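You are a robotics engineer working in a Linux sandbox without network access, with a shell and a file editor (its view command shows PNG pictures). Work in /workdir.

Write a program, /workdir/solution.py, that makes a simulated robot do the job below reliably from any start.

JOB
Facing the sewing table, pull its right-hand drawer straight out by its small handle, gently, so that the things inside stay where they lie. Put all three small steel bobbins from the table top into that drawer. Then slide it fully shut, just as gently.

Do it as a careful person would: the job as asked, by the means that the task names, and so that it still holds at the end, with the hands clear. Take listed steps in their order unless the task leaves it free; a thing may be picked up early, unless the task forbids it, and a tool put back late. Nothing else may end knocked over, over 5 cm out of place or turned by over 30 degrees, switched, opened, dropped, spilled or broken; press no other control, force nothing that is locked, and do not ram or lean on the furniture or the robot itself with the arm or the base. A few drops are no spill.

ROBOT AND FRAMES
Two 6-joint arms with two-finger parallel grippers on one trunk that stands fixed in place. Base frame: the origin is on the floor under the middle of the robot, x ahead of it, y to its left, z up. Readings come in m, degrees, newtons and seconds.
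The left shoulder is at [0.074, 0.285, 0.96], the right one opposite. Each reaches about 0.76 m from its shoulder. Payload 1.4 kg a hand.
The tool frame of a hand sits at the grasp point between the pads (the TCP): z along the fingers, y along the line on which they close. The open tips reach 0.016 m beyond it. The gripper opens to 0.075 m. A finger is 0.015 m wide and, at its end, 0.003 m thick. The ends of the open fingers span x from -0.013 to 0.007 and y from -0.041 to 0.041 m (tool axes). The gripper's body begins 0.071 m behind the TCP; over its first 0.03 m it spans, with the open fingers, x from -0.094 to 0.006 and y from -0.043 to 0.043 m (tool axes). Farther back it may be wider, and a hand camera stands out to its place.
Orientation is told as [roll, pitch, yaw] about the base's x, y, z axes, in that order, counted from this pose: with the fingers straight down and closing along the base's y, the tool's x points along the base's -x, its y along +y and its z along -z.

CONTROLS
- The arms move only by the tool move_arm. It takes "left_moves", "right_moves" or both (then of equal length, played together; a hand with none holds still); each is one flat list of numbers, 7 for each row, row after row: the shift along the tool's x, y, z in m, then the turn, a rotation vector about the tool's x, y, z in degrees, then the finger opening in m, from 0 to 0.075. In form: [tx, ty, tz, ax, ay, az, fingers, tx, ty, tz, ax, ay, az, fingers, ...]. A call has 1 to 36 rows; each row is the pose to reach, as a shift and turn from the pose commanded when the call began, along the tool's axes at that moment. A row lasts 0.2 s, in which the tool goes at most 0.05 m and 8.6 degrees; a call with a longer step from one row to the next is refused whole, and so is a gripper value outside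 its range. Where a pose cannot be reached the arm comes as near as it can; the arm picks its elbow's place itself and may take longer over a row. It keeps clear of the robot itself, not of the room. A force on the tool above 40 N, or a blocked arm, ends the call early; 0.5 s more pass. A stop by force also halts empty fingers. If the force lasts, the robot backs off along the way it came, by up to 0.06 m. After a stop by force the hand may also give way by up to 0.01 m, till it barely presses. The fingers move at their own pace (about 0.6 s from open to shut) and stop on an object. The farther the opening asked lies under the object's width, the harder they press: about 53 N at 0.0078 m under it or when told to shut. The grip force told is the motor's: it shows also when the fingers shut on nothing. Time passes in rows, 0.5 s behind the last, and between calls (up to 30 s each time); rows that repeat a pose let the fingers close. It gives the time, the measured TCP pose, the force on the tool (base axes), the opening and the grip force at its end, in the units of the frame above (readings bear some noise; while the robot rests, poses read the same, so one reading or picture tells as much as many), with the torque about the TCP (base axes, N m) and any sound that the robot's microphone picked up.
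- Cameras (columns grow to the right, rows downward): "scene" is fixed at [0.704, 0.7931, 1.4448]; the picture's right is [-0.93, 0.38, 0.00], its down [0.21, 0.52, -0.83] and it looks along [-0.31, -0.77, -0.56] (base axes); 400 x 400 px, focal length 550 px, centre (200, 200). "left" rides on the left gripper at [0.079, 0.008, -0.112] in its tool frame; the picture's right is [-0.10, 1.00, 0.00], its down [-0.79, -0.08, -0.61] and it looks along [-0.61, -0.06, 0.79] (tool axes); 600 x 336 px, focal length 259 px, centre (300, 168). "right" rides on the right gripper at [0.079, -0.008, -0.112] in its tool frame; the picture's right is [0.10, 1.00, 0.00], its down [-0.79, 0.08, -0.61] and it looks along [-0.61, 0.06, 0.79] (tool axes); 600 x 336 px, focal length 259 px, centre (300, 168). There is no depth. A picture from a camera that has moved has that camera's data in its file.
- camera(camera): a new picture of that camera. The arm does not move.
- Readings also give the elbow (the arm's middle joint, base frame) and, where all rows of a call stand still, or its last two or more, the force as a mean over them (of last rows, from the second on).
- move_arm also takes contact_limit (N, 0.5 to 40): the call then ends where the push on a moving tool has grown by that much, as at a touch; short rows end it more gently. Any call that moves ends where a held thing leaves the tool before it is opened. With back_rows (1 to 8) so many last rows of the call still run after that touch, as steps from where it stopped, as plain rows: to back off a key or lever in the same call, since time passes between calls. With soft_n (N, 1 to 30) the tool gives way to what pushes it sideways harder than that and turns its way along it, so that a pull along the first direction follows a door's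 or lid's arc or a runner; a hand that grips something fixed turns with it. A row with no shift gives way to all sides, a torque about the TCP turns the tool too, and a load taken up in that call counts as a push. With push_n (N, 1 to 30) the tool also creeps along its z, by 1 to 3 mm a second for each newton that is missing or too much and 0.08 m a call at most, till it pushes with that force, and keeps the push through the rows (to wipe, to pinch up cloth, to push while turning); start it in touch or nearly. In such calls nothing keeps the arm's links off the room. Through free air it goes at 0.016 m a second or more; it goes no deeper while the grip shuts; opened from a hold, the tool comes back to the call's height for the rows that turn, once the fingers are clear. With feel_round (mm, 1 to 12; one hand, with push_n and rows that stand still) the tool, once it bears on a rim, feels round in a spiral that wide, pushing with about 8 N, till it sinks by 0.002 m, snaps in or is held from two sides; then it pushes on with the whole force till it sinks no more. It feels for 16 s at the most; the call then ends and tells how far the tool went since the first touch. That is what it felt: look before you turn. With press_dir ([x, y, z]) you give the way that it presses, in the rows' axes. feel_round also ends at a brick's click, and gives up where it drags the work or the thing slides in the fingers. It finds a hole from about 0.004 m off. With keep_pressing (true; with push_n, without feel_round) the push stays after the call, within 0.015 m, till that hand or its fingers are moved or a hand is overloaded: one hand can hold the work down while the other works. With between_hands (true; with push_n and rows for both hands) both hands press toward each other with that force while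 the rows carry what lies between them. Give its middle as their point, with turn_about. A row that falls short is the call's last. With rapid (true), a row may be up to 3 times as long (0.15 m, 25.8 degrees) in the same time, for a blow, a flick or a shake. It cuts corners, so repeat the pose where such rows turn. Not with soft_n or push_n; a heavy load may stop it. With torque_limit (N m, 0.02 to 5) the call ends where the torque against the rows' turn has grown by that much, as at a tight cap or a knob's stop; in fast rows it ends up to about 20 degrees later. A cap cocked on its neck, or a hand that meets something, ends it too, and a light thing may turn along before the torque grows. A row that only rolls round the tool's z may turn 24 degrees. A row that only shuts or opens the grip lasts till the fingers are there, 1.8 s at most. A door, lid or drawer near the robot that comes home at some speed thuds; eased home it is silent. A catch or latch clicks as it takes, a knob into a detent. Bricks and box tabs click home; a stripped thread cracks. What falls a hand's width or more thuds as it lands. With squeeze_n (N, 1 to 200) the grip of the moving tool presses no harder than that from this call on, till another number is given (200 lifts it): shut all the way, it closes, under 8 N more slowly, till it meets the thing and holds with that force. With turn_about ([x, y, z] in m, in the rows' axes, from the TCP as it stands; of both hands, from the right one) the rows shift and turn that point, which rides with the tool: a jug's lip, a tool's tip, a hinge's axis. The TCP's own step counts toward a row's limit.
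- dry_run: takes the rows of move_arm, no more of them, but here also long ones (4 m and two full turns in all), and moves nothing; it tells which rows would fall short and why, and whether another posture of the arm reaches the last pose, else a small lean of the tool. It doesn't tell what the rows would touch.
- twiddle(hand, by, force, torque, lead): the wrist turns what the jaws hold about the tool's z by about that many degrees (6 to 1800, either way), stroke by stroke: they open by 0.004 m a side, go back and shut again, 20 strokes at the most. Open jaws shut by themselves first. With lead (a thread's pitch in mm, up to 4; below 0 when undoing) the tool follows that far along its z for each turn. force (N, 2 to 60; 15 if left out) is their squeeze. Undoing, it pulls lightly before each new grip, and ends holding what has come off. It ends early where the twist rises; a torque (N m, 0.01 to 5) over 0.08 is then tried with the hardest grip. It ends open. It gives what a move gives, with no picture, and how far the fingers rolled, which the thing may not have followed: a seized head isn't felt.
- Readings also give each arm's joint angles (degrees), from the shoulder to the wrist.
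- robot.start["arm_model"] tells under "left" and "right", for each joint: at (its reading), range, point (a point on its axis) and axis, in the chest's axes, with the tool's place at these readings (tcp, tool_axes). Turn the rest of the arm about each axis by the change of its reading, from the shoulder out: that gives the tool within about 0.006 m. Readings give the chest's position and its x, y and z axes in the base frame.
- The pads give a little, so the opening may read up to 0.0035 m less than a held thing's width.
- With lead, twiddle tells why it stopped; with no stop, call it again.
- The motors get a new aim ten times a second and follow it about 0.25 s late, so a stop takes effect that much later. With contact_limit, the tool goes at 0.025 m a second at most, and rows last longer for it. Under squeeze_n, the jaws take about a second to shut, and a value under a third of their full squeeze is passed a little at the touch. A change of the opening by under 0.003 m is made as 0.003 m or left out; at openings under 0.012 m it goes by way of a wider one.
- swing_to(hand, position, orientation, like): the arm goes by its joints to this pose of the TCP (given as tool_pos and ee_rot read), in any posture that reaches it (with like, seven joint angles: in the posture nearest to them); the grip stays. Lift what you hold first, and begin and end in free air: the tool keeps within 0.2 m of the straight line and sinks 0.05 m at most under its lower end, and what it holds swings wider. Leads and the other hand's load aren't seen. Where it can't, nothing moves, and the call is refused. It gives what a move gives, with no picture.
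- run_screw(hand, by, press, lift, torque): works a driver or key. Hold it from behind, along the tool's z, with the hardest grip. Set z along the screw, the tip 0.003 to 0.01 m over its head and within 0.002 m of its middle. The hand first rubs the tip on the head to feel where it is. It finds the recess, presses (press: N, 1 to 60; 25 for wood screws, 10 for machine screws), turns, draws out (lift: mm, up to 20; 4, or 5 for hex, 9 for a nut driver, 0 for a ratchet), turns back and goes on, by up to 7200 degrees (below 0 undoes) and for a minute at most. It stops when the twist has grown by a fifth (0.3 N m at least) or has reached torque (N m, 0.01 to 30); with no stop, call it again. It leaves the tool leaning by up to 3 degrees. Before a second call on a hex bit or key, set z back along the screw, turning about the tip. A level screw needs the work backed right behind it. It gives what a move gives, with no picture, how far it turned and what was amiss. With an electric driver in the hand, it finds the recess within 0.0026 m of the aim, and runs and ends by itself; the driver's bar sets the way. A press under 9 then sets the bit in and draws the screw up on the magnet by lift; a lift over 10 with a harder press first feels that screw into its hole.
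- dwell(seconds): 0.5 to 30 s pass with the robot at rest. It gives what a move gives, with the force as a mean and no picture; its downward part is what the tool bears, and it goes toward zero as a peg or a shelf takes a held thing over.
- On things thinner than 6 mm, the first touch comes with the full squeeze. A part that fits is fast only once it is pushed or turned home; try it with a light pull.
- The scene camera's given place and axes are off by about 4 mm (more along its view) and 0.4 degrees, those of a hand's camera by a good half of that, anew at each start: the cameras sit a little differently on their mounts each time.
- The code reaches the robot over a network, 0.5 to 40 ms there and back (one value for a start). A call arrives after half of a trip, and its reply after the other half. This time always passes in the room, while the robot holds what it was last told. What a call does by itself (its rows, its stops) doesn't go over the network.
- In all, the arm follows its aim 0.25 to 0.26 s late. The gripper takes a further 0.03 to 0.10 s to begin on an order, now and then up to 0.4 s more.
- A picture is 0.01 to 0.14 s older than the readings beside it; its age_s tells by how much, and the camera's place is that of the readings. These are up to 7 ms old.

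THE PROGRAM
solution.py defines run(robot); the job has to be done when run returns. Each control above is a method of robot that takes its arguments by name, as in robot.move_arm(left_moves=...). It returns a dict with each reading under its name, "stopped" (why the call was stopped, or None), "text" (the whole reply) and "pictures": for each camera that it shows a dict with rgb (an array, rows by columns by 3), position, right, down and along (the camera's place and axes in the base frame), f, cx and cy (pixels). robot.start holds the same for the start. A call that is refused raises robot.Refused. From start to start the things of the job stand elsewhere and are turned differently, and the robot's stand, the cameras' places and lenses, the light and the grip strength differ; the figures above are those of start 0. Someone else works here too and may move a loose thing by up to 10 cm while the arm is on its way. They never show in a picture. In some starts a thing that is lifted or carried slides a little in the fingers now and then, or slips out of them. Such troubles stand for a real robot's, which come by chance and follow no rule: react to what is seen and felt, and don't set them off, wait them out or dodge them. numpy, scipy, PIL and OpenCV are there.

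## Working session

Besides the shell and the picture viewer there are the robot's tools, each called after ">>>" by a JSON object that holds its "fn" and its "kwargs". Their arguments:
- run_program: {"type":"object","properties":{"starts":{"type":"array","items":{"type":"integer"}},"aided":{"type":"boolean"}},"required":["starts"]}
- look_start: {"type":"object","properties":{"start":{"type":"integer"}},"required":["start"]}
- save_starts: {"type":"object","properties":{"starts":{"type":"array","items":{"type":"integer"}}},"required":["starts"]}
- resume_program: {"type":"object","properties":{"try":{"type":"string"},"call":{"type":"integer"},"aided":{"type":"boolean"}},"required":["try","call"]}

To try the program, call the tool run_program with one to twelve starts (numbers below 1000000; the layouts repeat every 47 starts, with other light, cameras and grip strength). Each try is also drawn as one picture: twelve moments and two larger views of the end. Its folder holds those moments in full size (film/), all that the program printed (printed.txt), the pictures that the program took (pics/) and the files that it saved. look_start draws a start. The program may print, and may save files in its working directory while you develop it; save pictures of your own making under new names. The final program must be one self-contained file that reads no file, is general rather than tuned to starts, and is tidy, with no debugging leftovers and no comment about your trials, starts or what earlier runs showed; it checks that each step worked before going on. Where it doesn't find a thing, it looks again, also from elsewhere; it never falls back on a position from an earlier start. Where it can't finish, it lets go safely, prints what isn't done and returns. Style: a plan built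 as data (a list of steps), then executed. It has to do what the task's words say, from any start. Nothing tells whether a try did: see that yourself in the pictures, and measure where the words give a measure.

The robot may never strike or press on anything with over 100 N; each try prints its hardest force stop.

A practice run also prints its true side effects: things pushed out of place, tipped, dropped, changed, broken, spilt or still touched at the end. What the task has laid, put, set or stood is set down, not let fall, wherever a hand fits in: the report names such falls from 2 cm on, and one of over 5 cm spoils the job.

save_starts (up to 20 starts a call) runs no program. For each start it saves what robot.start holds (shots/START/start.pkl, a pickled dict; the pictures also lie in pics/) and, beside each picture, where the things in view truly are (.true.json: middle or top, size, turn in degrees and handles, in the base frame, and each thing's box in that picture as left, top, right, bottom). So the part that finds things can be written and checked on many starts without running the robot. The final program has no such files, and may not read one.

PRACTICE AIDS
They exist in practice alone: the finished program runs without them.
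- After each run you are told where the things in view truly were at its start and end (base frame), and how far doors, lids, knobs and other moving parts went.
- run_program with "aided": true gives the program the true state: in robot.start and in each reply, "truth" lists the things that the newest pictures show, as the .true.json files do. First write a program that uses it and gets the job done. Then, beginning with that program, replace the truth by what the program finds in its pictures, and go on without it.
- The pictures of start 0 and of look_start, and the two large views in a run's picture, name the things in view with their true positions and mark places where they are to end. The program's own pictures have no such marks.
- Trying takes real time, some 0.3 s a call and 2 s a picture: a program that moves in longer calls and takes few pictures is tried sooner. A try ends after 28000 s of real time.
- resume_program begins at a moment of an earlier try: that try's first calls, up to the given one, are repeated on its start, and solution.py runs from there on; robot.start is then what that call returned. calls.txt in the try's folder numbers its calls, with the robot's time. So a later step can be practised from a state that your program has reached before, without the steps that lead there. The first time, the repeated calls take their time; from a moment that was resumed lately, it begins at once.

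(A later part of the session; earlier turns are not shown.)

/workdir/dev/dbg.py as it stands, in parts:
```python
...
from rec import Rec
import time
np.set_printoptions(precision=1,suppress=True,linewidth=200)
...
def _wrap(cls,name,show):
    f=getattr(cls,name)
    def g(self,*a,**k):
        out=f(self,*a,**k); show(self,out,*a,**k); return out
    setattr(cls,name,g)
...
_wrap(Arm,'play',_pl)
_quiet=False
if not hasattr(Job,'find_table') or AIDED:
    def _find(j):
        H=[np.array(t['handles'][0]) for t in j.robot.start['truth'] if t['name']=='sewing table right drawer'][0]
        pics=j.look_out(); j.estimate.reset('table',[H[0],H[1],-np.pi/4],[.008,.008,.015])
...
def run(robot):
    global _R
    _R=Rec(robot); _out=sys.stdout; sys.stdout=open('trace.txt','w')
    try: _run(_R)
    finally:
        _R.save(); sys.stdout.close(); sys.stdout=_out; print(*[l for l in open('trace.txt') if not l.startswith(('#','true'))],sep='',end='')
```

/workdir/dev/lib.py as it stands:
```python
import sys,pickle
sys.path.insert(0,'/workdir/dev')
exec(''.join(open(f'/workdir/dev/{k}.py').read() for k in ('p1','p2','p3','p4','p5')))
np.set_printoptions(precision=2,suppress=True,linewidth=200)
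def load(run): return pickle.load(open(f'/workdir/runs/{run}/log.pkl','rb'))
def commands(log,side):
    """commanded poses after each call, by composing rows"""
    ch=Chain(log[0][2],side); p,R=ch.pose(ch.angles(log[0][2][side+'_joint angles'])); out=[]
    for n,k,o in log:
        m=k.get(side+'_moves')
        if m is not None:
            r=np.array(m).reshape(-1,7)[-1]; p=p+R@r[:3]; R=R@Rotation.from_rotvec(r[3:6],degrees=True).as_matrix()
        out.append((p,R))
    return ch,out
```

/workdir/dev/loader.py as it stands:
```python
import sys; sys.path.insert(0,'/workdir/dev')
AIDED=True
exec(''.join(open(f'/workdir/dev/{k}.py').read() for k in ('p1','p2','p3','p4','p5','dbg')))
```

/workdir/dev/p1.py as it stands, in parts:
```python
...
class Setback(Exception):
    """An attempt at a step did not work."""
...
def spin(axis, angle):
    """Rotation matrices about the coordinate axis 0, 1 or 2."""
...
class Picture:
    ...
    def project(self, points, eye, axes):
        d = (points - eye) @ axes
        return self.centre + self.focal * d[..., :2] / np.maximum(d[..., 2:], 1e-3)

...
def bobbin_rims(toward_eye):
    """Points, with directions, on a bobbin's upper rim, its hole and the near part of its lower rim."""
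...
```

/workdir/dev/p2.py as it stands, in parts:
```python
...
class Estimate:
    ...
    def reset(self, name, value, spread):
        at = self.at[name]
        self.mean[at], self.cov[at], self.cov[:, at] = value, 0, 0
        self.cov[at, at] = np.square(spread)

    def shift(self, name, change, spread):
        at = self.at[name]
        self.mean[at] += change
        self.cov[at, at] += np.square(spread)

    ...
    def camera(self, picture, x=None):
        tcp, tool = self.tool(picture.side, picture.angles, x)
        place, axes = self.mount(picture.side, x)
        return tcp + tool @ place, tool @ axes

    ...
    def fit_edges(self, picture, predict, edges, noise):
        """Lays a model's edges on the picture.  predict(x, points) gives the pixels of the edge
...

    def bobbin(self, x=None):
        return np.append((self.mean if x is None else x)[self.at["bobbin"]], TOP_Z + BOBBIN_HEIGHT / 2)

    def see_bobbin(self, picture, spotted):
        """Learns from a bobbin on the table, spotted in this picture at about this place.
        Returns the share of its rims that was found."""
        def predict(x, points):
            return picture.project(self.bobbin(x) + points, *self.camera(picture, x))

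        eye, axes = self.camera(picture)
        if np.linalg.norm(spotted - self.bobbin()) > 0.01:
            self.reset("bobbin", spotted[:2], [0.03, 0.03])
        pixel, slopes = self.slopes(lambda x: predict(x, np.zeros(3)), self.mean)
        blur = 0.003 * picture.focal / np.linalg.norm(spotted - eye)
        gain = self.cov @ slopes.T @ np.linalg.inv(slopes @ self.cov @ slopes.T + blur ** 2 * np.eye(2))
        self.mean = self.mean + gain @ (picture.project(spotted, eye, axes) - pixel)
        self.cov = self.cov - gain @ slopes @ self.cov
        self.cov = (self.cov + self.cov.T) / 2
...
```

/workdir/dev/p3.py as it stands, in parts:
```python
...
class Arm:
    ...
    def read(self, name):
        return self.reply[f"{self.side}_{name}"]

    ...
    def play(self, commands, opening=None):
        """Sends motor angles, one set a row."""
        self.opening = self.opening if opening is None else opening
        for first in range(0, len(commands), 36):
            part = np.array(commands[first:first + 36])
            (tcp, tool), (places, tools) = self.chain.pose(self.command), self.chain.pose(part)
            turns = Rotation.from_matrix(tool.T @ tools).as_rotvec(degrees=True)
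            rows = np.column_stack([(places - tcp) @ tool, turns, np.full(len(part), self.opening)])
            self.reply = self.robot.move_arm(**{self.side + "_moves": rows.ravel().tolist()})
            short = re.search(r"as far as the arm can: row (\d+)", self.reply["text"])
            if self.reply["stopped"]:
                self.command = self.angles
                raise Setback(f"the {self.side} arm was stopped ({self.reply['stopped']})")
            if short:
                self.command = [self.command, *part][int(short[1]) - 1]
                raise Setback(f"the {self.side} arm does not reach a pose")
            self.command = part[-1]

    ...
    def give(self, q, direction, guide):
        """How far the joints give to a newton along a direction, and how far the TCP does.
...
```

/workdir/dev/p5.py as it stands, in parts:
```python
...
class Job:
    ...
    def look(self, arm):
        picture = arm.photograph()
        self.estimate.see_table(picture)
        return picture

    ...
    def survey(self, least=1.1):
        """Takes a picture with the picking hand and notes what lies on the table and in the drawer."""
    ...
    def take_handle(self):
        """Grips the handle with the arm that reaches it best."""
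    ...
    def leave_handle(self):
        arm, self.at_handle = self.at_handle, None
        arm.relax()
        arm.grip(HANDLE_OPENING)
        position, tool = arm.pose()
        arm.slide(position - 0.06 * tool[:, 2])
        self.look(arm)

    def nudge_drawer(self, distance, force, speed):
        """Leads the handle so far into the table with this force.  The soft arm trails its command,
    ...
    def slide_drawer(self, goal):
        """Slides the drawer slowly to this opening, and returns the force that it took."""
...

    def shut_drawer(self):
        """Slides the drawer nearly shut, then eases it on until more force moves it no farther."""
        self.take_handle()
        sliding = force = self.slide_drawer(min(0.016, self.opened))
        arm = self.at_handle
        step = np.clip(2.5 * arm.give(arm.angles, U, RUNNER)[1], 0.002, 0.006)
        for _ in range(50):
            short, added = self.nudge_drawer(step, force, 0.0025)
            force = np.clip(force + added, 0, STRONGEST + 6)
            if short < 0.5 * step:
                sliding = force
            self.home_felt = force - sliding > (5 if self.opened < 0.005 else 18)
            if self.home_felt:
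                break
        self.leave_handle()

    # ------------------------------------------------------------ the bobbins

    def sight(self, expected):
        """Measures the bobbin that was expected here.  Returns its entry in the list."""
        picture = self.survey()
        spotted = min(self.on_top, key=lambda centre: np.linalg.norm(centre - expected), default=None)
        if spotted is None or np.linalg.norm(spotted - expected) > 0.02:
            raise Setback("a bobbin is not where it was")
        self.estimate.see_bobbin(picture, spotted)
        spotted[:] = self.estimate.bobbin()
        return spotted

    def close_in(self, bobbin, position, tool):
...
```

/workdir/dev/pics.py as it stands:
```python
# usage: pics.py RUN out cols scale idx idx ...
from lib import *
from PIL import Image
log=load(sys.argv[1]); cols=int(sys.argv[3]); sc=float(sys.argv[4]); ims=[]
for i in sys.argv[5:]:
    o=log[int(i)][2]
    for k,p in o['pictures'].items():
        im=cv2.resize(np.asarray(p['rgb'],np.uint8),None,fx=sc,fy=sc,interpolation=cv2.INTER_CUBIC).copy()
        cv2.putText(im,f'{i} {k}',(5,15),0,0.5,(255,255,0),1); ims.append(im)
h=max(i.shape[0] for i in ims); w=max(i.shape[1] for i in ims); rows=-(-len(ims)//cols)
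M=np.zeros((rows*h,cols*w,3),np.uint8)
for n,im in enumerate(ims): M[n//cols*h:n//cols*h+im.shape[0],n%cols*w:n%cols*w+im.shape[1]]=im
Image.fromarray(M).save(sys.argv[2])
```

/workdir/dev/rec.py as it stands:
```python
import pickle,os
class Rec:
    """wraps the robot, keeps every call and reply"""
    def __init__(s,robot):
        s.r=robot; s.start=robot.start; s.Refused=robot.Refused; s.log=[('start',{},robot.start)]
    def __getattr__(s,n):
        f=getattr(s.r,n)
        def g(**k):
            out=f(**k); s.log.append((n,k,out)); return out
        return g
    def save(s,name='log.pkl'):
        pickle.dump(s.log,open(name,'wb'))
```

>>> {"fn": "resume_program", "kwargs": {"try": "011_start47", "call": 93}}

```text
start 47: the program ran to its end; ended at 256 s after 29 calls; force stops 0; side effects: sewing table drawer2 is still touched; picture: runs/013_start47/film.png
truly, at the start (base frame, m): sewing table right drawer middle [0.787, -0.211, 0.651], slid to 0.0 (shut 0.0, open 0.34); bobbin middle [0.595, -0.233, 0.757], turned -63.0 degrees; bobbin middle [0.604, -0.454, 0.757], turned -154.0 degrees; bobbin middle [0.539, -0.235, 0.757], turned -110.0 degrees; rough stone middle [0.364, -0.512, 0.865], turned 116.0 degrees; rough stone middle [0.406, -0.557, 0.864], turned -103.0 degrees; stone tray middle [0.332, -0.587, 0.862], turned -135.0 degrees; pin cushion middle [0.672, -0.431, 0.77]; stone tumbler power switch middle [0.488, -0.679, 0.887], slid to -0.0 (shut 0.0, open 0.012)
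truly, at the end (base frame, m): sewing table right drawer middle [0.783, -0.206, 0.651], slid to 0.0062 (shut 0.0, open 0.34); green patch middle [0.778, -0.117, 0.751], its own corners [[0.782, -0.01, 0.751], [0.675, -0.111, 0.751], [0.773, -0.22, 0.751], [0.881, -0.119, 0.751]], 100% lying open; rough stone middle [0.364, -0.512, 0.865], turned 116.0 degrees; rough stone middle [0.406, -0.557, 0.864], turned -103.0 degrees; striped patch middle [0.934, 0.038, 0.751], its own corners [[0.938, 0.146, 0.751], [0.83, 0.044, 0.751], [0.929, -0.065, 0.751], [1.036, 0.036, 0.751]], 100% lying open; rough stone middle [0.31, -0.566, 0.863], turned 160.0 degrees; sewing machine power switch middle [0.817, -0.301, 0.844], slid to -0.0 (shut 0.0, open 0.012); stone tray middle [0.332, -0.587, 0.862], turned -135.0 degrees; rough stone middle [0.353, -0.608, 0.864], turned 169.0 degrees; pin cushion middle [0.672, -0.431, 0.77]; rough stone middle [0.258, -0.619, 0.863], turned 64.0 degrees; sewing machine stitch dial middle [0.829, -0.278, 0.96], turned to 0.0 degrees (shut 0.0, open 180.0); rough stone middle [0.3, -0.661, 0.863], turned -176.0 degrees; sewing machine middle [0.99, -0.219, 0.922], turned -135.0 degrees; stone tumbler power switch middle [0.488, -0.679, 0.887], slid to -0.0 (shut 0.0, open 0.012)
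truly, parts that move: sewing table right drawer slides from 0 (shut) to 340 (open) mm: 0 at the start, 0 to 60.2 on the way, 6.2 at the end; stone tumbler power switch slides from 0 (shut) to 12 (open) mm: -0 at the start, -0 to -0 on the way, -0 at the end; sewing machine power switch slides from 0 (shut) to 12 (open) mm: -0 at the start, -0 to -0 on the way, -0 at the end; sewing machine stitch dial turns from 0 (shut) to 180 (open) degrees: 0 at the start, 0 to 0 on the way, 0 at the end
19.8 1.1 [-20.58  -3.46   9.9 ] ['heard: thud']
19.7 1.2 [-22.84  -4.45  11.5 ] []
19.5 1.9 [-23.26  -4.17  12.7 ] []
19.5 2.9 [-22.13  -4.17  12.7 ] []
19.9 5.3 [-12.16  -0.99   6.5 ] ['heard: thud']
19.7 7.1 [-18.38  -2.4   10.  ] []
19.9 13.8 [-16.83  -2.83   8.  ] ['heard: thud']
```

```bash
cd /workdir && cat > solution.py <<'E'
import sys; sys.path.insert(0,'/workdir/dev')
from lib import *
def run(robot):
    log=load('011_start47'); ch,cmd=commands(log,'left'); p,R=cmd[93]; T=spin(2,-np.pi/4)
    p0=np.array(robot.start['left_tool_pos']); d=R.T@T[:,0]; rng=np.random.default_rng(0)
    def go(dist,speed):
        x=None; go.thud=False; N=int(max(1,round(abs(dist)/speed/.2)))
        for f in range(0,N,36):
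            n=min(36,N-f)
            o=robot.move_arm(left_moves=[float(x) for k in range(n) for x in (*(d*dist*(k+1)/N),0,0,0,0)]); go.thud|='thud' in o['text']
        return (np.array(o['left_tool_pos'])-p0)@T[:,0]
    x=0; x=go(.0135,.01); xs=[]
    for i in range(16): x=go(.00025,1); xs.append(x)
    print(np.diff(xs)*1e3)
    for s in (.0005,.001,.002,.0035,.006):
        r=[]
        for t in range(8):
            x=go(-.06,.05); x=go(.025,.04); x=go(.017-rng.uniform(0,.003)-x,.01)
            x=go(.0203-x,s); r.append('T' if go.thud else '.' if x>.0192 else '?')
        print(s,''.join(r))
E
```

```text
(no output)
```

>>> {"fn": "resume_program", "kwargs": {"try": "011_start47", "call": 93}}

```text
start 47: the program ran to its end; ended at 597 s after 182 calls; force stops 0; side effects: sewing table drawer2 is still touched; picture: runs/014_start47/film.png
truly, at the start (base frame, m): sewing table right drawer middle [0.787, -0.211, 0.651], slid to 0.0 (shut 0.0, open 0.34); bobbin middle [0.595, -0.233, 0.757], turned -63.0 degrees; bobbin middle [0.604, -0.454, 0.757], turned -154.0 degrees; bobbin middle [0.539, -0.235, 0.757], turned -110.0 degrees; rough stone middle [0.364, -0.512, 0.865], turned 116.0 degrees; rough stone middle [0.406, -0.557, 0.864], turned -103.0 degrees; stone tray middle [0.332, -0.587, 0.862], turned -135.0 degrees; pin cushion middle [0.672, -0.431, 0.77]; stone tumbler power switch middle [0.488, -0.679, 0.887], slid to -0.0 (shut 0.0, open 0.012)
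truly, at the end (base frame, m): sewing table right drawer middle [0.787, -0.211, 0.651], slid to 0.0004 (shut 0.0, open 0.34); green patch middle [0.778, -0.117, 0.751], its own corners [[0.782, -0.01, 0.751], [0.675, -0.111, 0.751], [0.773, -0.22, 0.751], [0.881, -0.119, 0.751]], 100% lying open; rough stone middle [0.364, -0.512, 0.865], turned 116.0 degrees; striped patch middle [0.934, 0.038, 0.751], its own corners [[0.938, 0.146, 0.751], [0.83, 0.044, 0.751], [0.929, -0.065, 0.751], [1.036, 0.036, 0.751]], 100% lying open; rough stone middle [0.406, -0.557, 0.864], turned -103.0 degrees; rough stone middle [0.31, -0.566, 0.863], turned 160.0 degrees; sewing machine power switch middle [0.817, -0.301, 0.844], slid to -0.0 (shut 0.0, open 0.012); stone tray middle [0.332, -0.587, 0.862], turned -135.0 degrees; rough stone middle [0.353, -0.608, 0.864], turned 169.0 degrees; pin cushion middle [0.672, -0.431, 0.77]; rough stone middle [0.258, -0.619, 0.863], turned 64.0 degrees; sewing machine stitch dial middle [0.829, -0.278, 0.96], turned to 0.0 degrees (shut 0.0, open 180.0); rough stone middle [0.3, -0.661, 0.863], turned -176.0 degrees; sewing machine middle [0.99, -0.219, 0.922], turned -135.0 degrees; stone tumbler power switch middle [0.488, -0.679, 0.887], slid to -0.0 (shut 0.0, open 0.012)
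truly, parts that move: sewing table right drawer slides from 0 (shut) to 340 (open) mm: 0 at the start, 0 to 51.9 on the way, 0.4 at the end; stone tumbler power switch slides from 0 (shut) to 12 (open) mm: -0 at the start, -0 to -0 on the way, -0 at the end; sewing machine power switch slides from 0 (shut) to 12 (open) mm: -0 at the start, -0 to -0 on the way, -0 at the end; sewing machine stitch dial turns from 0 (shut) to 180 (open) degrees: 0 at the start, 0 to 0 on the way, 0 at the end
[0.64 1.41 0.   0.   0.07 0.   0.   0.   0.   0.99 0.   1.13 0.07 0.92 0.07]
0.0005 T.....T.
0.001 T.TTT...
0.002 .TT?.TT.
0.0035 TT..TTT.
0.006 T.....TT
```

```bash
cd /workdir && cat > solution.py <<'E'
import sys; sys.path.insert(0,'/workdir/dev')
from lib import *
def run(robot):
    log=load('011_start47'); ch,cmd=commands(log,'left'); p,R=cmd[93]; T=spin(2,-np.pi/4)
    p0=np.array(robot.start['left_tool_pos']); rng=np.random.default_rng(0); st=dict(R=R)
    def go(dist,speed,turn=0):
        go.thud=False; N=int(np.clip(round(abs(dist)/speed/.2),1,36)); R=st['R']; d=R.T@T[:,0]; w=R.T@T[:,1]*turn
        o=robot.move_arm(left_moves=[float(x) for k in range(N) for x in (*(d*dist*(k+1)/N),*(w*(k+1)/N),0)]); go.thud='thud' in o['text']
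        st['R']=R@Rotation.from_rotvec(w,degrees=True).as_matrix(); go.F=np.array(o['left_contact_force'])@T[:,0]; go.stop=o['stopped']
        return (np.array(o['left_tool_pos'])-p0)@T[:,0]
    x=go(.0135,.01)
    for s,turn in ((.002,-3),(.002,-7),(.001,-7),(.004,-5)):
        r=[]
        for t in range(8):
            x=go(-.06,.05,0); x=go(.025,.04,-turn/2); x=go(.015-rng.uniform(0,.003)-x,.01,-turn/2*0)
            x=go(.0205-x,s,turn); r.append(('T' if go.thud else '.')+'%.1f/%.0f'%(x*1e3,go.F))
            if go.stop: print('stop',r); return
            x=go(-.003,.01,-turn/2)
        print(s,turn,*r)
E
```

```text
(no output)
```

>>> {"fn": "resume_program", "kwargs": {"try": "011_start47", "call": 93}}

```text
start 47: the program ran to its end; ended at 545 s after 161 calls; force stops 0; side effects: sewing table drawer2 is still touched; picture: runs/015_start47/film.png
truly, at the start (base frame, m): sewing table right drawer middle [0.787, -0.211, 0.651], slid to 0.0 (shut 0.0, open 0.34); bobbin middle [0.595, -0.233, 0.757], turned -63.0 degrees; bobbin middle [0.604, -0.454, 0.757], turned -154.0 degrees; bobbin middle [0.539, -0.235, 0.757], turned -110.0 degrees; rough stone middle [0.364, -0.512, 0.865], turned 116.0 degrees; rough stone middle [0.406, -0.557, 0.864], turned -103.0 degrees; stone tray middle [0.332, -0.587, 0.862], turned -135.0 degrees; pin cushion middle [0.672, -0.431, 0.77]; stone tumbler power switch middle [0.488, -0.679, 0.887], slid to -0.0 (shut 0.0, open 0.012)
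truly, at the end (base frame, m): sewing table right drawer middle [0.775, -0.199, 0.651], slid to 0.017 (shut 0.0, open 0.34); green patch middle [0.778, -0.117, 0.751], its own corners [[0.782, -0.01, 0.751], [0.675, -0.111, 0.751], [0.773, -0.22, 0.751], [0.881, -0.119, 0.751]], 100% lying open; rough stone middle [0.364, -0.512, 0.865], turned 116.0 degrees; rough stone middle [0.406, -0.557, 0.864], turned -103.0 degrees; striped patch middle [0.934, 0.038, 0.751], its own corners [[0.938, 0.146, 0.751], [0.83, 0.044, 0.751], [0.929, -0.065, 0.751], [1.036, 0.036, 0.751]], 100% lying open; rough stone middle [0.31, -0.566, 0.863], turned 160.0 degrees; sewing machine power switch middle [0.817, -0.301, 0.844], slid to -0.0 (shut 0.0, open 0.012); stone tray middle [0.332, -0.587, 0.862], turned -135.0 degrees; rough stone middle [0.353, -0.608, 0.864], turned 169.0 degrees; pin cushion middle [0.672, -0.431, 0.77]; rough stone middle [0.258, -0.619, 0.863], turned 64.0 degrees; sewing machine stitch dial middle [0.829, -0.278, 0.96], turned to 0.0 degrees (shut 0.0, open 180.0); rough stone middle [0.3, -0.661, 0.863], turned -176.0 degrees; sewing machine middle [0.99, -0.219, 0.922], turned -135.0 degrees; stone tumbler power switch middle [0.488, -0.679, 0.887], slid to -0.0 (shut 0.0, open 0.012); stool middle [0.933, -0.127, 0.223], turned -135.0 degrees
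truly, parts that move: sewing table right drawer slides from 0 (shut) to 340 (open) mm: 0 at the start, 0 to 71.6 on the way, 17 at the end; stone tumbler power switch slides from 0 (shut) to 12 (open) mm: -0 at the start, -0 to -0 on the way, -0 at the end; sewing machine power switch slides from 0 (shut) to 12 (open) mm: -0 at the start, -0 to -0 on the way, -0 at the end; sewing machine stitch dial turns from 0 (shut) to 180 (open) degrees: 0 at the start, 0 to 0 on the way, 0 at the end
0.002 -3 .19.1/-12 .20.4/-15 T20.4/-14 .19.6/-7 .18.6/-13 T20.9/-14 .21.0/-17 .21.3/-14
0.002 -7 .20.6/-17 .21.6/-10 .21.8/-11 .21.2/-7 .20.9/-13 .23.5/3 .22.6/-7 .22.3/-4
0.001 -7 .22.7/-10 .23.2/-9 .23.1/-6 .21.9/-6 .23.7/-5 .22.1/-12 .22.8/-10 .23.8/-3
0.004 -5 .22.8/-12 .21.6/-12 .22.6/-8 .22.8/-18 .22.4/-13 .20.8/-20 .19.8/-10 .19.5/-6
```

```bash
cd /workdir && cp dev/loader.py solution.py && cut -c1-170 runs/011_start48/trace.txt | sed -n '20,62p'; echo ...; cut -c1-170 runs/011_start48/trace.txt | grep -B8 -A14 "left arm was stopped" | cut -c1-150; cd dev; python -c "
import pickle; L=pickle.load(open('layouts.pkl','rb')); print(L[1])"
```

```text
#25 slide left [-423.4  -76.2 1018.4] err [ 1.5 -1.2  2.7] F [-1.6 -0.9 -4.9] w 74.7 
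#26 slide right [  67.2 -316.4  929. ] err [ 0.2  0.1 -1.3] F [-3.9 -6.3 -2.7] w 75.1 
#27  table right (67, 21) dr 244.3 place [708.   77.2 -44.8]
#27  top [ 162. -200.] [ 228. -263.] [ 266. -182.] in cu None
#28 slide right [ 207.8 -278.5  825.7] err [ 1.2 -0.3  1. ] F [-6.1 -7.2  0.8] w 42.2 
#29  table right (48, 9) dr 244.1 place [707.5  76.6 -45. ]
#29  top [ 163. -200.] [ 229. -263.] [ 268. -184.] in cu None
#29  bobbin 0.62 [ 229. -263.] [ 229.3 -263.8]
#30 slide right [ 218.5 -272.1  789.6] err [0.2 0.8 2.3] F [-5.  -3.8  0.3] w 42.2 
#31  table right (53, 7) dr 243.6 place [707.2  76.3 -45. ]
#31  top [ 159. -225.] [ 162. -202.] [ 268. -184.] in cu [ 292.4 -210.6]
While trying to put bobbin 1 of 3 in: a bobbin is not where it was.
#33 grip 0.0422 0.0422 [ 219.  -271.   792.1] dip 54
#34 slide right [ 199.3 -286.   868.2] err [-1.7 -0.4 -4.9] F [ 9.7 11.   0.8] w 42.2 
#35  table right (46, 8) dr 243.6 place [707.2  76.3 -45. ]
#35  top [ 161. -202.] [ 228. -263.] [ 268. -184.] in cu [ 292.4 -210.6]
#36 slide right [ 207.8 -278.5  825.7] err [1.1 0.4 3.4] F [-6.7 -7.   0.9] w 42.2 
#37  table right (50, 8) dr 243.6 place [707.2  76.3 -45. ]
#37  top [ 162. -202.] [ 229. -264.] [ 268. -184.] in cu [ 292.4 -210.6]
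#37  bobbin 0.58 [ 229. -264.] [ 228.9 -263.9]
#38 slide right [ 218.1 -272.3  789.6] err [-0.3  0.5  0.7] F [-6.5 -5.8  0.8] w 42.2 
#39  table right (52, 8) dr 243.4 place [707.1  76.3 -45. ]
#39  top [ 158. -227.] [ 161. -203.] [ 268. -184.] in cu [ 292.4 -210.6]
While trying to put bobbin 1 of 3 in: a bobbin is not where it was.
#41 grip 0.0422 0.0422 [ 216.7 -271.   790.3] dip 54
#42 slide right [ 197.1 -286.2  866.4] err [-1.9 -0.3 -4.8] F [6.  6.4 0.7] w 42.2 
#43  table right (47, 7) dr 243.4 place [707.1  76.2 -45. ]
#43  top [ 161. -203.] [ 227. -264.] [ 268. -184.] in cu [ 292.4 -210.6]
#44 slide right [ 206.8 -279.5  825.7] err [0.9 1.5 1.9] F [3.  4.  1.4] w 42.2 
#45  table right (51, 4) dr 243.4 place [707.   76.2 -45.1]
#45  top [ 162. -203.] [ 228. -264.] [ 268. -184.] in cu [ 292.4 -210.6]
#45  bobbin 0.66 [ 228. -264.] [ 228.7 -264.2]
#46 slide right [ 217.8 -272.5  789.6] err [-0.2  0.7  1.8] F [-7.  -5.9  1.6] w 42.2 
#47  table right (45, 14) dr 243.2 place [707.   76.1 -45.1]
#47  top [ 161. -205.] [ 268. -184.] in cu [ 292.4 -210.6]
While trying to put bobbin 1 of 3 in: a bobbin is not where it was.
#49 grip 0.0422 0.0422 [ 216.5 -271.3  791.4] dip 54
#50 slide right [ 196.8 -286.5  867.4] err [-0.8 -1.7 -6.1] F [ 9.5  9.3 -0.7] w 42.2 
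#51  table right (43, 11) dr 243.1 place [707.   76.1 -45.1]
#51  top [ 161. -203.] [ 228. -264.] [ 268. -184.] in cu [ 292.4 -210.6]
#52 slide right [ 207.8 -279.5  825.7] err [ 0.  -0.1  2. ] F [-5.7 -5.8  0.6] w 42.2 
#53  table right (51, 6) dr 243.2 place [706.9  76.1 -45.1]
#53  top [ 162. -203.] [ 228. -264.] [ 268. -184.] in cu [ 292.4 -210.6]
...
#186 bear [2.2 0.  0. ] f [14.9  0.   0. ] at [-10.4  -5.4 672.9] F [-16.7  -5.6  10. ] rot [-0.3  0.2  0.3]
#187 bear [2.2 0.  0. ] f [14.7  0.   0. ] at [ -7.7  -5.5 673.1] F [-16.6  -5.1   9.5] rot [-0.2  0.1  0.4]
#188 bear [2.2 0.  0. ] f [14.1  0.   0. ] at [ -7.1  -5.1 672.7] F [-17.7  -5.5  10.1] rot [-0.2  0.1  0.4]
#189 bear [2.2 0.  0. ] f [16.  0.  0.] at [ -4.1  -5.1 672.9] F [-16.4  -4.    7.4] rot [-0.2  0.2  0.5]
#190 bear [2.2 0.  0. ] f [15.1  0.   0. ] at [ -0.6  -5.  674.2] F [-17.5  -5.4   9.2] rot [-0.1  0.   0.5]
#191 bear [2.2 0.  0. ] f [13.5  0.   0. ] at [  2.8  -5.3 672.8] F [-17.3  -6.4   9.2] rot [-0.2  0.2  0.4]
#192 bear [2.2 0.  0. ] f [12.  0.  0.] at [  4.6  -5.6 673. ] F [-15.8  -4.7   9.6] rot [-0.2  0.1  0.4]
#193 bear [2.2 0.  0. ] f [12.4  0.   0. ] at [  4.6  -4.9 672.7] F [-23.2  -9.   11.2] rot [-0.6  0.2 -0.1]
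While trying to slide the drawer shut: the left arm was stopped (stopped in row 8 (left hand): the force on the tool passed its limit at 40 N (the rea
#196 grip 0.036 0.0355 [  3.1  -4.4 671.6] dip 26
#197 slide left [-49.4 -17.4 697.6] err [-0.9 -4.7 -7.2] F [ 6.   3.5 -4.3] w 35.5  stops so far: 1, the hardest at 40 N
#198  table left (72, 9) dr 1.1 place [706.3  74.6 -45.2]
#199 slide left [-54.7 -17.5 715.9] err [-3.2 -4.3 -7.6] F [ 5.3  2.8 -4.1] w 74.7  stops so far: 1, the hardest at 40 N
#200  table left (68, 13) dr 1.3 place [706.4  74.6 -45.2]
#201 slide left [-28.7 -10.4 683.2] err [ 1.4 -1.7  2.3] F [-5.7 -2.9  4.4] w 35.5  stops so far: 1, the hardest at 40 N
#202  table left (44, 13) dr 1.8 place [706.5  74.5 -45.3]
#203 slide left [ -2.9  -3.4 670.5] err [-0.1 -1.  -1.3] F [-8.8 -6.   6. ] w 35.5  stops so far: 1, the hardest at 40 N
#204 grip 0 0.0096 [ -2.2  -4.5 670.7] dip 25
#206 bear [2. 0. 0.] f [0. 0. 0.] at [ -2.   -4.2 670.7] F [-13.7  -6.4   9. ] rot [-0.4  0.2  0. ] stops so far: 1, the hardest at 40 N
#207 bear [2. 0. 0.] f [2.3 0.  0. ] at [ -1.7  -5.1 669.9] F [-14.2  -5.9   7.7] rot [-0.5  0.3  0.1] stops so far: 1, the hardest at 40 N
#208 bear [2. 0. 0.] f [4.4 0.  0. ] at [ -2.2  -4.3 669.6] F [-15.2  -6.    9.7] rot [-0.6  0.3  0.1] stops so far: 1, the hardest at 40 N
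#210 grip 0.036 0.0359 [ -2.7  -4.1 669.8] dip 25
#211 slide left [-55.2 -17.8 695.4] err [-2.6 -2.1 -8.3] F [ 5.3  2.1 -4.8] w 35.9  stops so far: 1, the hardest at 40 N
(array([0.711, 0.077, 0.67 ]), [array([ 0.23193102, -0.26445794]), array([ 0.26870058, -0.18384776]), array([ 0.16334167, -0.20152543])])
```

```bash
cd /workdir/dev && python pics.py 011_start48 /tmp/m.png 2 1.0 27 29 31 47
```

```text
(no output)
```

View /tmp/m.png

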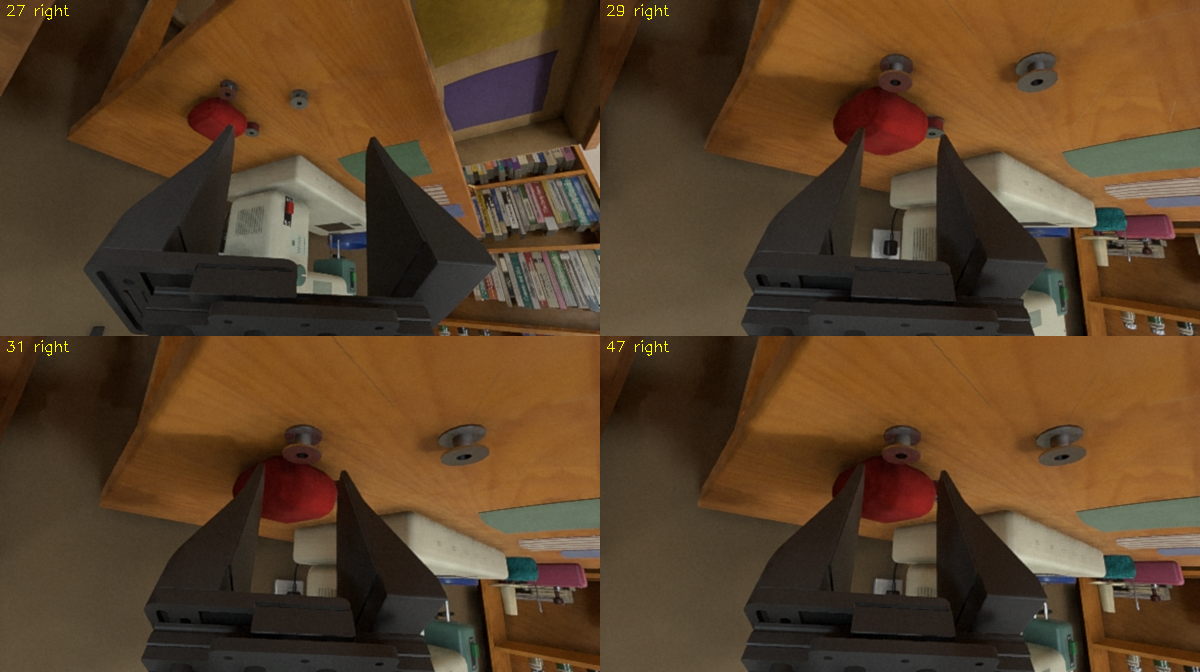

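```bash
cd /workdir/dev && python - <<'E'
s=open('p5.py').read()
a=s.index("    def shut_drawer("); b=s.index("    # ------------------------------------------------------------ the bobbins")
s=s[:a]+'''    def shut_drawer(self):
        """Slides the drawer nearly shut, then eases it on until it stands and the push grows."""
        self.take_handle()
        sliding = force = self.slide_drawer(min(0.012, self.opened))
        arm, pushes = self.at_handle, []
        step = np.clip(2 * arm.give(arm.angles, U, RUNNER)[1], 0.0015, 0.005)
        for _ in range(50):
            short, added = self.nudge_drawer(step, force, 0.002)
            force = np.clip(force + added, 0, STRONGEST + 6)
            push = np.linalg.norm(arm.read("contact_force"))
            if short < 0.5 * step:
                sliding = force
                pushes.append(push)
            grown = max(force - sliding, push - np.median(pushes or [push]) - 2)
            self.home_felt = short > 0.5 * step and grown > (4 if self.opened < 0.005 else 16)
            if self.home_felt:
                break
        self.leave_handle()

'''+s[b:]
s=s.replace('''        picture = self.survey()
        spotted = min(self.on_top, key=lambda centre: np.linalg.norm(centre - expected), default=None)
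        if spotted is None or np.linalg.norm(spotted - expected) > 0.02:
            raise Setback("a bobbin is not where it was")
        self.estimate.see_bobbin(picture, spotted)
        spotted[:] = self.estimate.bobbin()
        return spotted
''','''        others = [centre for centre in self.on_top if centre is not expected]
        picture = self.look(self.picker)
        if self.estimate.see_bobbin(picture, expected) < 0.25:
            self.survey()
            raise Setback("a bobbin is not where it was")
        self.on_top = [self.estimate.bobbin()] + others
        return self.on_top[0]
''')
open('p5.py','w').write(s)
s=open('p3.py').read()
s=s.replace("self.opening = self.opening if opening is None else opening","self.opening = self.opening if opening is None else min(opening, WIDE)")
open('p3.py','w').write(s)
s=open('p2.py').read()
a=s.index("\n    def bobbin(self, x=None)")
s=s[:a]+'''    def bobbin(self, x=None):
        return np.append((self.mean if x is None else x)[self.at["bobbin"]], TOP_Z + BOBBIN_HEIGHT / 2)

    def see_bobbin(self, picture, expected):
        """Learns from a bobbin on the table near this place.  Returns the share of its rims that was found."""
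        def predict(x, points):
            return picture.project(self.bobbin(x) + points, *self.camera(picture, x))

        if np.linalg.norm(expected - self.bobbin()) > 1e-4 + 0.004:
            self.reset("bobbin", expected[:2], [0.003, 0.003])
        self.shift("bobbin", 0, [0.001, 0.001])
        mean, cov, found = self.fit_edges(picture, predict, bobbin_rims(self.camera(picture)[0] - expected), 1.5)
        if found.mean() > 0.25:
            self.mean, self.cov = mean, cov
        return found.mean()

'''
open('p2.py','w').write(s)
s=open('dbg.py').read()
s=s.replace("_quiet=False\n",'''_quiet=False
_S=[]
_wrap(Job,'look',lambda j,o,a: _S.append(dict(i=len(_R.log)-1,side=a.side,mean=j.estimate.mean.copy(),cov=j.estimate.cov.copy(),top=copy.deepcopy(j.on_top),stowed=copy.deepcopy(j.stowed),cushion=j.cushion)))
''').replace("_R.save();","_R.save(); pickle.dump(_S,open('states.pkl','wb'));").replace("import time","import time,pickle")
open('dbg.py','w').write(s)
E
python -c "from lib import *"
```

```text
(no output)
```

>>> {"fn": "run_program", "kwargs": {"starts": [48,50,58,64,57,81], "aided": true}}

```text
start 48: the program ran to its end; ended at 242 s after 129 calls; force stops 1, the hardest at 40 N; side effects: none; picture: runs/016_start48/film.png
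truly, at the start (base frame, m): sewing table right drawer middle [0.858, -0.069, 0.651], slid to 0.0 (shut 0.0, open 0.34); bobbin middle [0.688, -0.274, 0.757], turned -113.0 degrees; bobbin middle [0.771, -0.243, 0.757], turned 133.0 degrees; bobbin middle [0.684, -0.181, 0.757], turned -35.0 degrees; rough stone middle [0.434, -0.37, 0.865], turned 116.0 degrees; rough stone middle [0.381, -0.424, 0.863], turned 160.0 degrees; rough stone middle [0.477, -0.415, 0.864], turned -103.0 degrees; stone tray middle [0.403, -0.445, 0.862], turned -135.0 degrees; rough stone middle [0.424, -0.467, 0.864], turned 169.0 degrees; pin cushion middle [0.742, -0.29, 0.77]
truly, at the end (base frame, m): sewing table right drawer middle [0.858, -0.069, 0.651], slid to 0.0 (shut 0.0, open 0.34); rough stone middle [0.434, -0.37, 0.865], turned 116.0 degrees; rough stone middle [0.381, -0.424, 0.863], turned 160.0 degrees; stone tray middle [0.403, -0.445, 0.862], turned -135.0 degrees; rough stone middle [0.477, -0.415, 0.864], turned -103.0 degrees; rough stone middle [0.424, -0.467, 0.864], turned 169.0 degrees; stone tumbler power switch middle [0.559, -0.537, 0.887], slid to -0.0 (shut 0.0, open 0.012); stone tumbler lid middle [0.59, -0.647, 1.025], turned to -0.0 degrees (shut 0.0, open 95.0)
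truly, parts that move: sewing table right drawer slides from 0 (shut) to 340 (open) mm: 0 at the start, 0 to 242.5 on the way, 0 at the end; stone tumbler power switch slides from 0 (shut) to 12 (open) mm: -0 at the start, -0 to -0 on the way, -0 at the end; stone tumbler lid turns from 0 (shut) to 95 (open) degrees: -0 at the start, -0 to -0 on the way, -0 at the end; sewing machine power switch slides from 0 (shut) to 12 (open) mm: -0 at the start, -0 to -0 on the way, -0 at the end; sewing machine stitch dial turns from 0 (shut) to 180 (open) degrees: 0 at the start, 0 to 0 on the way, 0 at the end; sewing machine hand wheel turns from 0 (shut) to 360 (open) degrees: -0 at the start, -0 to -0 on the way, -0 at the end
While trying to slide the drawer shut: the left arm was stopped (stopped in row 8 (left hand): the force on the tool passed its limit at 40 N (the readings are from after the stop); the commanded pose is now the measured one).
All steps are done.

start 50: the program ran to its end; ended at 196 s after 102 calls; force stops 0; side effects: none; picture: runs/016_start50/film.png
truly, at the start (base frame, m): sewing table right drawer middle [0.787, -0.211, 0.651], slid to 0.0 (shut 0.0, open 0.34); bobbin middle [0.551, -0.207, 0.757], turned -138.0 degrees; bobbin middle [0.503, -0.243, 0.757], turned -135.0 degrees; bobbin middle [0.527, -0.271, 0.757], turned -41.0 degrees; rough stone middle [0.364, -0.512, 0.865], turned 116.0 degrees; rough stone middle [0.406, -0.557, 0.864], turned -103.0 degrees; rough stone middle [0.31, -0.566, 0.863], turned 160.0 degrees; stone tray middle [0.332, -0.587, 0.862], turned -135.0 degrees; rough stone middle [0.353, -0.608, 0.864], turned 169.0 degrees; rough stone middle [0.258, -0.619, 0.863], turned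 64.0 degrees; pin cushion middle [0.672, -0.431, 0.77]
truly, at the end (base frame, m): sewing table right drawer middle [0.787, -0.211, 0.651], slid to 0.0 (shut 0.0, open 0.34); rough stone middle [0.364, -0.512, 0.865], turned 116.0 degrees; rough stone middle [0.406, -0.557, 0.864], turned -103.0 degrees; rough stone middle [0.31, -0.566, 0.863], turned 160.0 degrees; stone tray middle [0.332, -0.587, 0.862], turned -135.0 degrees; rough stone middle [0.353, -0.608, 0.864], turned 169.0 degrees; rough stone middle [0.3, -0.661, 0.863], turned -176.0 degrees; stone tumbler power switch middle [0.488, -0.679, 0.887], slid to -0.0 (shut 0.0, open 0.012); pin cushion middle [0.672, -0.431, 0.77]
truly, parts that move: sewing table right drawer slides from 0 (shut) to 340 (open) mm: 0 at the start, 0 to 239.7 on the way, 0 at the end; stone tumbler power switch slides from 0 (shut) to 12 (open) mm: -0 at the start, -0 to -0 on the way, -0 at the end; sewing machine power switch slides from 0 (shut) to 12 (open) mm: -0 at the start, -0 to -0 on the way, -0 at the end; sewing machine stitch dial turns from 0 (shut) to 180 (open) degrees: 0 at the start, 0 to 0 on the way, 0 at the end; sewing machine hand wheel turns from 0 (shut) to 360 (open) degrees: -0 at the start, -0 to -0 on the way, -0 at the end
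All steps are done.

start 58: the program ran to its end; ended at 253 s after 126 calls; force stops 1, the hardest at 40 N; side effects: none; picture: runs/016_start58/film.png
truly, at the start (base frame, m): sewing table right drawer middle [0.858, -0.211, 0.651], slid to 0.0 (shut 0.0, open 0.34); bobbin middle [0.548, -0.319, 0.757], turned 70.0 degrees; bobbin middle [0.508, -0.296, 0.757], turned 135.0 degrees; bobbin middle [0.609, -0.363, 0.757], turned -135.0 degrees; rough stone middle [0.434, -0.512, 0.865], turned 116.0 degrees; rough stone middle [0.381, -0.566, 0.863], turned 160.0 degrees; rough stone middle [0.477, -0.557, 0.864], turned -103.0 degrees; stone tray middle [0.403, -0.587, 0.862], turned -135.0 degrees; rough stone middle [0.424, -0.608, 0.864], turned 169.0 degrees
truly, at the end (base frame, m): sewing table right drawer middle [0.858, -0.211, 0.651], slid to 0.0 (shut 0.0, open 0.34); bobbin middle [0.679, -0.284, 0.645], turned 105.0 degrees; bobbin middle [0.724, -0.268, 0.645], turned 172.0 degrees; bobbin middle [0.798, -0.2, 0.645], turned -104.0 degrees; rough stone middle [0.434, -0.512, 0.865], turned 116.0 degrees; rough stone middle [0.381, -0.566, 0.863], turned 160.0 degrees; rough stone middle [0.477, -0.557, 0.864], turned -103.0 degrees; stone tray middle [0.403, -0.587, 0.862], turned -135.0 degrees; rough stone middle [0.424, -0.608, 0.864], turned 169.0 degrees; rough stone middle [0.328, -0.619, 0.863], turned 64.0 degrees; rough stone middle [0.371, -0.661, 0.863], turned -176.0 degrees
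truly, parts that move: sewing table right drawer slides from 0 (shut) to 340 (open) mm: 0 at the start, 0 to 235 on the way, 0 at the end; sewing machine power switch slides from 0 (shut) to 12 (open) mm: -0 at the start, -0 to -0 on the way, -0 at the end; sewing machine stitch dial turns from 0 (shut) to 180 (open) degrees: 0 at the start, 0 to 0 on the way, 0 at the end; stone tumbler power switch slides from 0 (shut) to 12 (open) mm: -0 at the start, -0 to -0 on the way, -0 at the end; sewing machine hand wheel turns from 0 (shut) to 360 (open) degrees: -0 at the start, -0 to -0 on the way, -0 at the end; stone tumbler lid turns from 0 (shut) to 95 (open) degrees: -0 at the start, -0 to -0 on the way, -0 at the end
While trying to slide the drawer shut: the right arm was stopped (stopped in row 12 (right hand): the force on the tool passed its limit at 40 N (the readings are from after the stop); the commanded pose is now the measured one).
All steps are done.

start 64: the program ran to its end; ended at 198 s after 101 calls; force stops 0; side effects: none; picture: runs/016_start64/film.png
truly, at the start (base frame, m): sewing table right drawer middle [0.858, -0.211, 0.651], slid to 0.0 (shut 0.0, open 0.34); bobbin middle [0.74, -0.243, 0.757], turned -70.0 degrees; bobbin middle [0.571, -0.385, 0.757], turned -5.0 degrees; bobbin middle [0.581, -0.281, 0.757], turned -148.0 degrees; rough stone middle [0.434, -0.512, 0.865], turned 116.0 degrees; rough stone middle [0.381, -0.566, 0.863], turned 160.0 degrees; rough stone middle [0.477, -0.557, 0.864], turned -103.0 degrees; stone tray middle [0.403, -0.587, 0.862], turned -135.0 degrees; rough stone middle [0.328, -0.619, 0.863], turned 64.0 degrees; rough stone middle [0.424, -0.608, 0.864], turned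 169.0 degrees; rough stone middle [0.371, -0.661, 0.863], turned -176.0 degrees; pot saucer middle [0.219, -0.714, 0.862], turned 135.0 degrees; stone tumbler power switch middle [0.559, -0.679, 0.887], slid to -0.0 (shut 0.0, open 0.012); pin cushion middle [0.742, -0.431, 0.77]
truly, at the end (base frame, m): sewing table right drawer middle [0.858, -0.211, 0.651], slid to 0.0 (shut 0.0, open 0.34); bobbin middle [0.785, -0.232, 0.645], turned -51.0 degrees; bobbin middle [0.744, -0.275, 0.644], turned 47.0 degrees; bobbin middle [0.696, -0.268, 0.645], turned -151.0 degrees; rough stone middle [0.434, -0.512, 0.865], turned 116.0 degrees; rough stone middle [0.381, -0.566, 0.863], turned 160.0 degrees; rough stone middle [0.477, -0.557, 0.864], turned -103.0 degrees; stone tray middle [0.403, -0.587, 0.862], turned -135.0 degrees; rough stone middle [0.424, -0.608, 0.864], turned 169.0 degrees; rough stone middle [0.328, -0.619, 0.863], turned 64.0 degrees; rough stone middle [0.371, -0.661, 0.863], turned -176.0 degrees
truly, parts that move: sewing table right drawer slides from 0 (shut) to 340 (open) mm: 0 at the start, 0 to 239.3 on the way, 0 at the end; stone tumbler power switch slides from 0 (shut) to 12 (open) mm: -0 at the start, -0 to -0 on the way, -0 at the end; sewing machine power switch slides from 0 (shut) to 12 (open) mm: -0 at the start, -0 to -0 on the way, -0 at the end; sewing machine stitch dial turns from 0 (shut) to 180 (open) degrees: 0 at the start, 0 to 0 on the way, 0 at the end; sewing machine hand wheel turns from 0 (shut) to 360 (open) degrees: -0 at the start, -0 to -0 on the way, -0 at the end; sewing machine needle bar slides from 0 (shut) to 12 (open) mm: 0.2 at the start, 0.2 to 0.2 on the way, 0.2 at the end
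All steps are done.

start 57: the program ran to its end; ended at 200 s after 102 calls; force stops 0; side effects: none; picture: runs/016_start57/film.png
truly, at the start (base frame, m): sewing table right drawer middle [0.787, -0.211, 0.651], slid to 0.0 (shut 0.0, open 0.34); bobbin middle [0.537, -0.31, 0.757], turned 152.0 degrees; bobbin middle [0.622, -0.392, 0.757], turned 175.0 degrees; bobbin middle [0.747, -0.386, 0.757], turned 32.0 degrees; rough stone middle [0.364, -0.512, 0.865], turned 116.0 degrees; rough stone middle [0.406, -0.557, 0.864], turned -103.0 degrees; stone tray middle [0.332, -0.587, 0.862], turned -135.0 degrees
truly, at the end (base frame, m): sewing table right drawer middle [0.787, -0.211, 0.651], slid to 0.0 (shut 0.0, open 0.34); rough stone middle [0.364, -0.512, 0.865], turned 116.0 degrees; rough stone middle [0.406, -0.557, 0.864], turned -103.0 degrees; rough stone middle [0.31, -0.566, 0.863], turned 160.0 degrees; stone tray middle [0.332, -0.587, 0.862], turned -135.0 degrees; rough stone middle [0.353, -0.608, 0.864], turned 169.0 degrees; rough stone middle [0.258, -0.619, 0.863], turned 64.0 degrees; rough stone middle [0.3, -0.661, 0.863], turned -176.0 degrees; stone tumbler power switch middle [0.488, -0.679, 0.887], slid to -0.0 (shut 0.0, open 0.012); pin cushion middle [0.671, -0.431, 0.77]
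truly, parts that move: sewing table right drawer slides from 0 (shut) to 340 (open) mm: 0 at the start, 0 to 238.8 on the way, 0 at the end; stone tumbler power switch slides from 0 (shut) to 12 (open) mm: -0 at the start, -0 to -0 on the way, -0 at the end; sewing machine power switch slides from 0 (shut) to 12 (open) mm: -0 at the start, -0 to -0 on the way, -0 at the end; sewing machine stitch dial turns from 0 (shut) to 180 (open) degrees: 0 at the start, 0 to 0 on the way, 0 at the end; sewing machine hand wheel turns from 0 (shut) to 360 (open) degrees: -0 at the start, -0 to -0 on the way, -0 at the end
All steps are done.

start 81: the program ran to its end; ended at 1301 s after 721 calls; force stops 0; side effects: none; picture: runs/016_start81/film.png
truly, at the start (base frame, m): sewing table right drawer middle [0.787, -0.14, 0.651], slid to 0.0 (shut 0.0, open 0.34); bobbin middle [0.713, -0.315, 0.757], turned 1.0 degrees; bobbin middle [0.791, -0.297, 0.757], turned 93.0 degrees; bobbin middle [0.54, -0.232, 0.757], turned -21.0 degrees; rough stone middle [0.364, -0.441, 0.865], turned 116.0 degrees; rough stone middle [0.406, -0.486, 0.864], turned -103.0 degrees; rough stone middle [0.31, -0.495, 0.863], turned 160.0 degrees; stone tray middle [0.332, -0.516, 0.862], turned -135.0 degrees; rough stone middle [0.353, -0.538, 0.864], turned 169.0 degrees; rough stone middle [0.258, -0.548, 0.863], turned 64.0 degrees; rough stone middle [0.3, -0.591, 0.863], turned -176.0 degrees; pin cushion middle [0.672, -0.361, 0.77]; stone tumbler power switch middle [0.488, -0.608, 0.887], slid to -0.0 (shut 0.0, open 0.012)
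truly, at the end (base frame, m): sewing table right drawer middle [0.787, -0.14, 0.651], slid to -0.0 (shut 0.0, open 0.34); bobbin middle [0.796, -0.297, 0.757], turned 92.0 degrees; rough stone middle [0.364, -0.441, 0.865], turned 116.0 degrees; rough stone middle [0.406, -0.486, 0.864], turned -103.0 degrees; rough stone middle [0.31, -0.495, 0.863], turned 160.0 degrees; stone tray middle [0.332, -0.516, 0.862], turned -135.0 degrees; rough stone middle [0.258, -0.548, 0.863], turned 64.0 degrees; rough stone middle [0.3, -0.591, 0.863], turned -176.0 degrees; stone tumbler power switch middle [0.488, -0.608, 0.887], slid to -0.0 (shut 0.0, open 0.012); pin cushion middle [0.676, -0.369, 0.77]; stone tumbler lid middle [0.52, -0.718, 1.025], turned to -0.0 degrees (shut 0.0, open 95.0)
truly, parts that move: sewing table right drawer slides from 0 (shut) to 340 (open) mm: 0 at the start, 0 to 249.4 on the way, -0 at the end; stone tumbler power switch slides from 0 (shut) to 12 (open) mm: -0 at the start, -0 to -0 on the way, -0 at the end; stone tumbler lid turns from 0 (shut) to 95 (open) degrees: -0 at the start, -0 to -0 on the way, -0 at the end; sewing machine power switch slides from 0 (shut) to 12 (open) mm: -0 at the start, -0 to -0 on the way, -0 at the end; sewing machine stitch dial turns from 0 (shut) to 180 (open) degrees: 0 at the start, 0 to 0 on the way, 0 at the end; sewing machine hand wheel turns from 0 (shut) to 360 (open) degrees: -0 at the start, -0 to -0 on the way, -0 at the end; sewing machine winder switch slides from 0 (shut) to 12 (open) mm: 0 at the start, 0 to 0 on the way, 0 at the end; sewing machine needle bar slides from 0 (shut) to 12 (open) mm: 0.2 at the start, 0.2 to 0.2 on the way, 0.2 at the end
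While trying to put bobbin 2 of 3 in: the bobbin is not in the fingers.
While trying to put bobbin 3 of 3 in: the hand does not get to a bobbin.
While trying to put bobbin 3 of 3 in: the hand does not get to a bobbin.
While trying to put bobbin 3 of 3 in: the hand does not get to a bobbin.
While trying to put bobbin 3 of 3 in: the hand does not get to a bobbin.
While trying to put bobbin 3 of 3 in: the hand does not get to a bobbin.
Not done: put bobbin 3 of 3 in.
```

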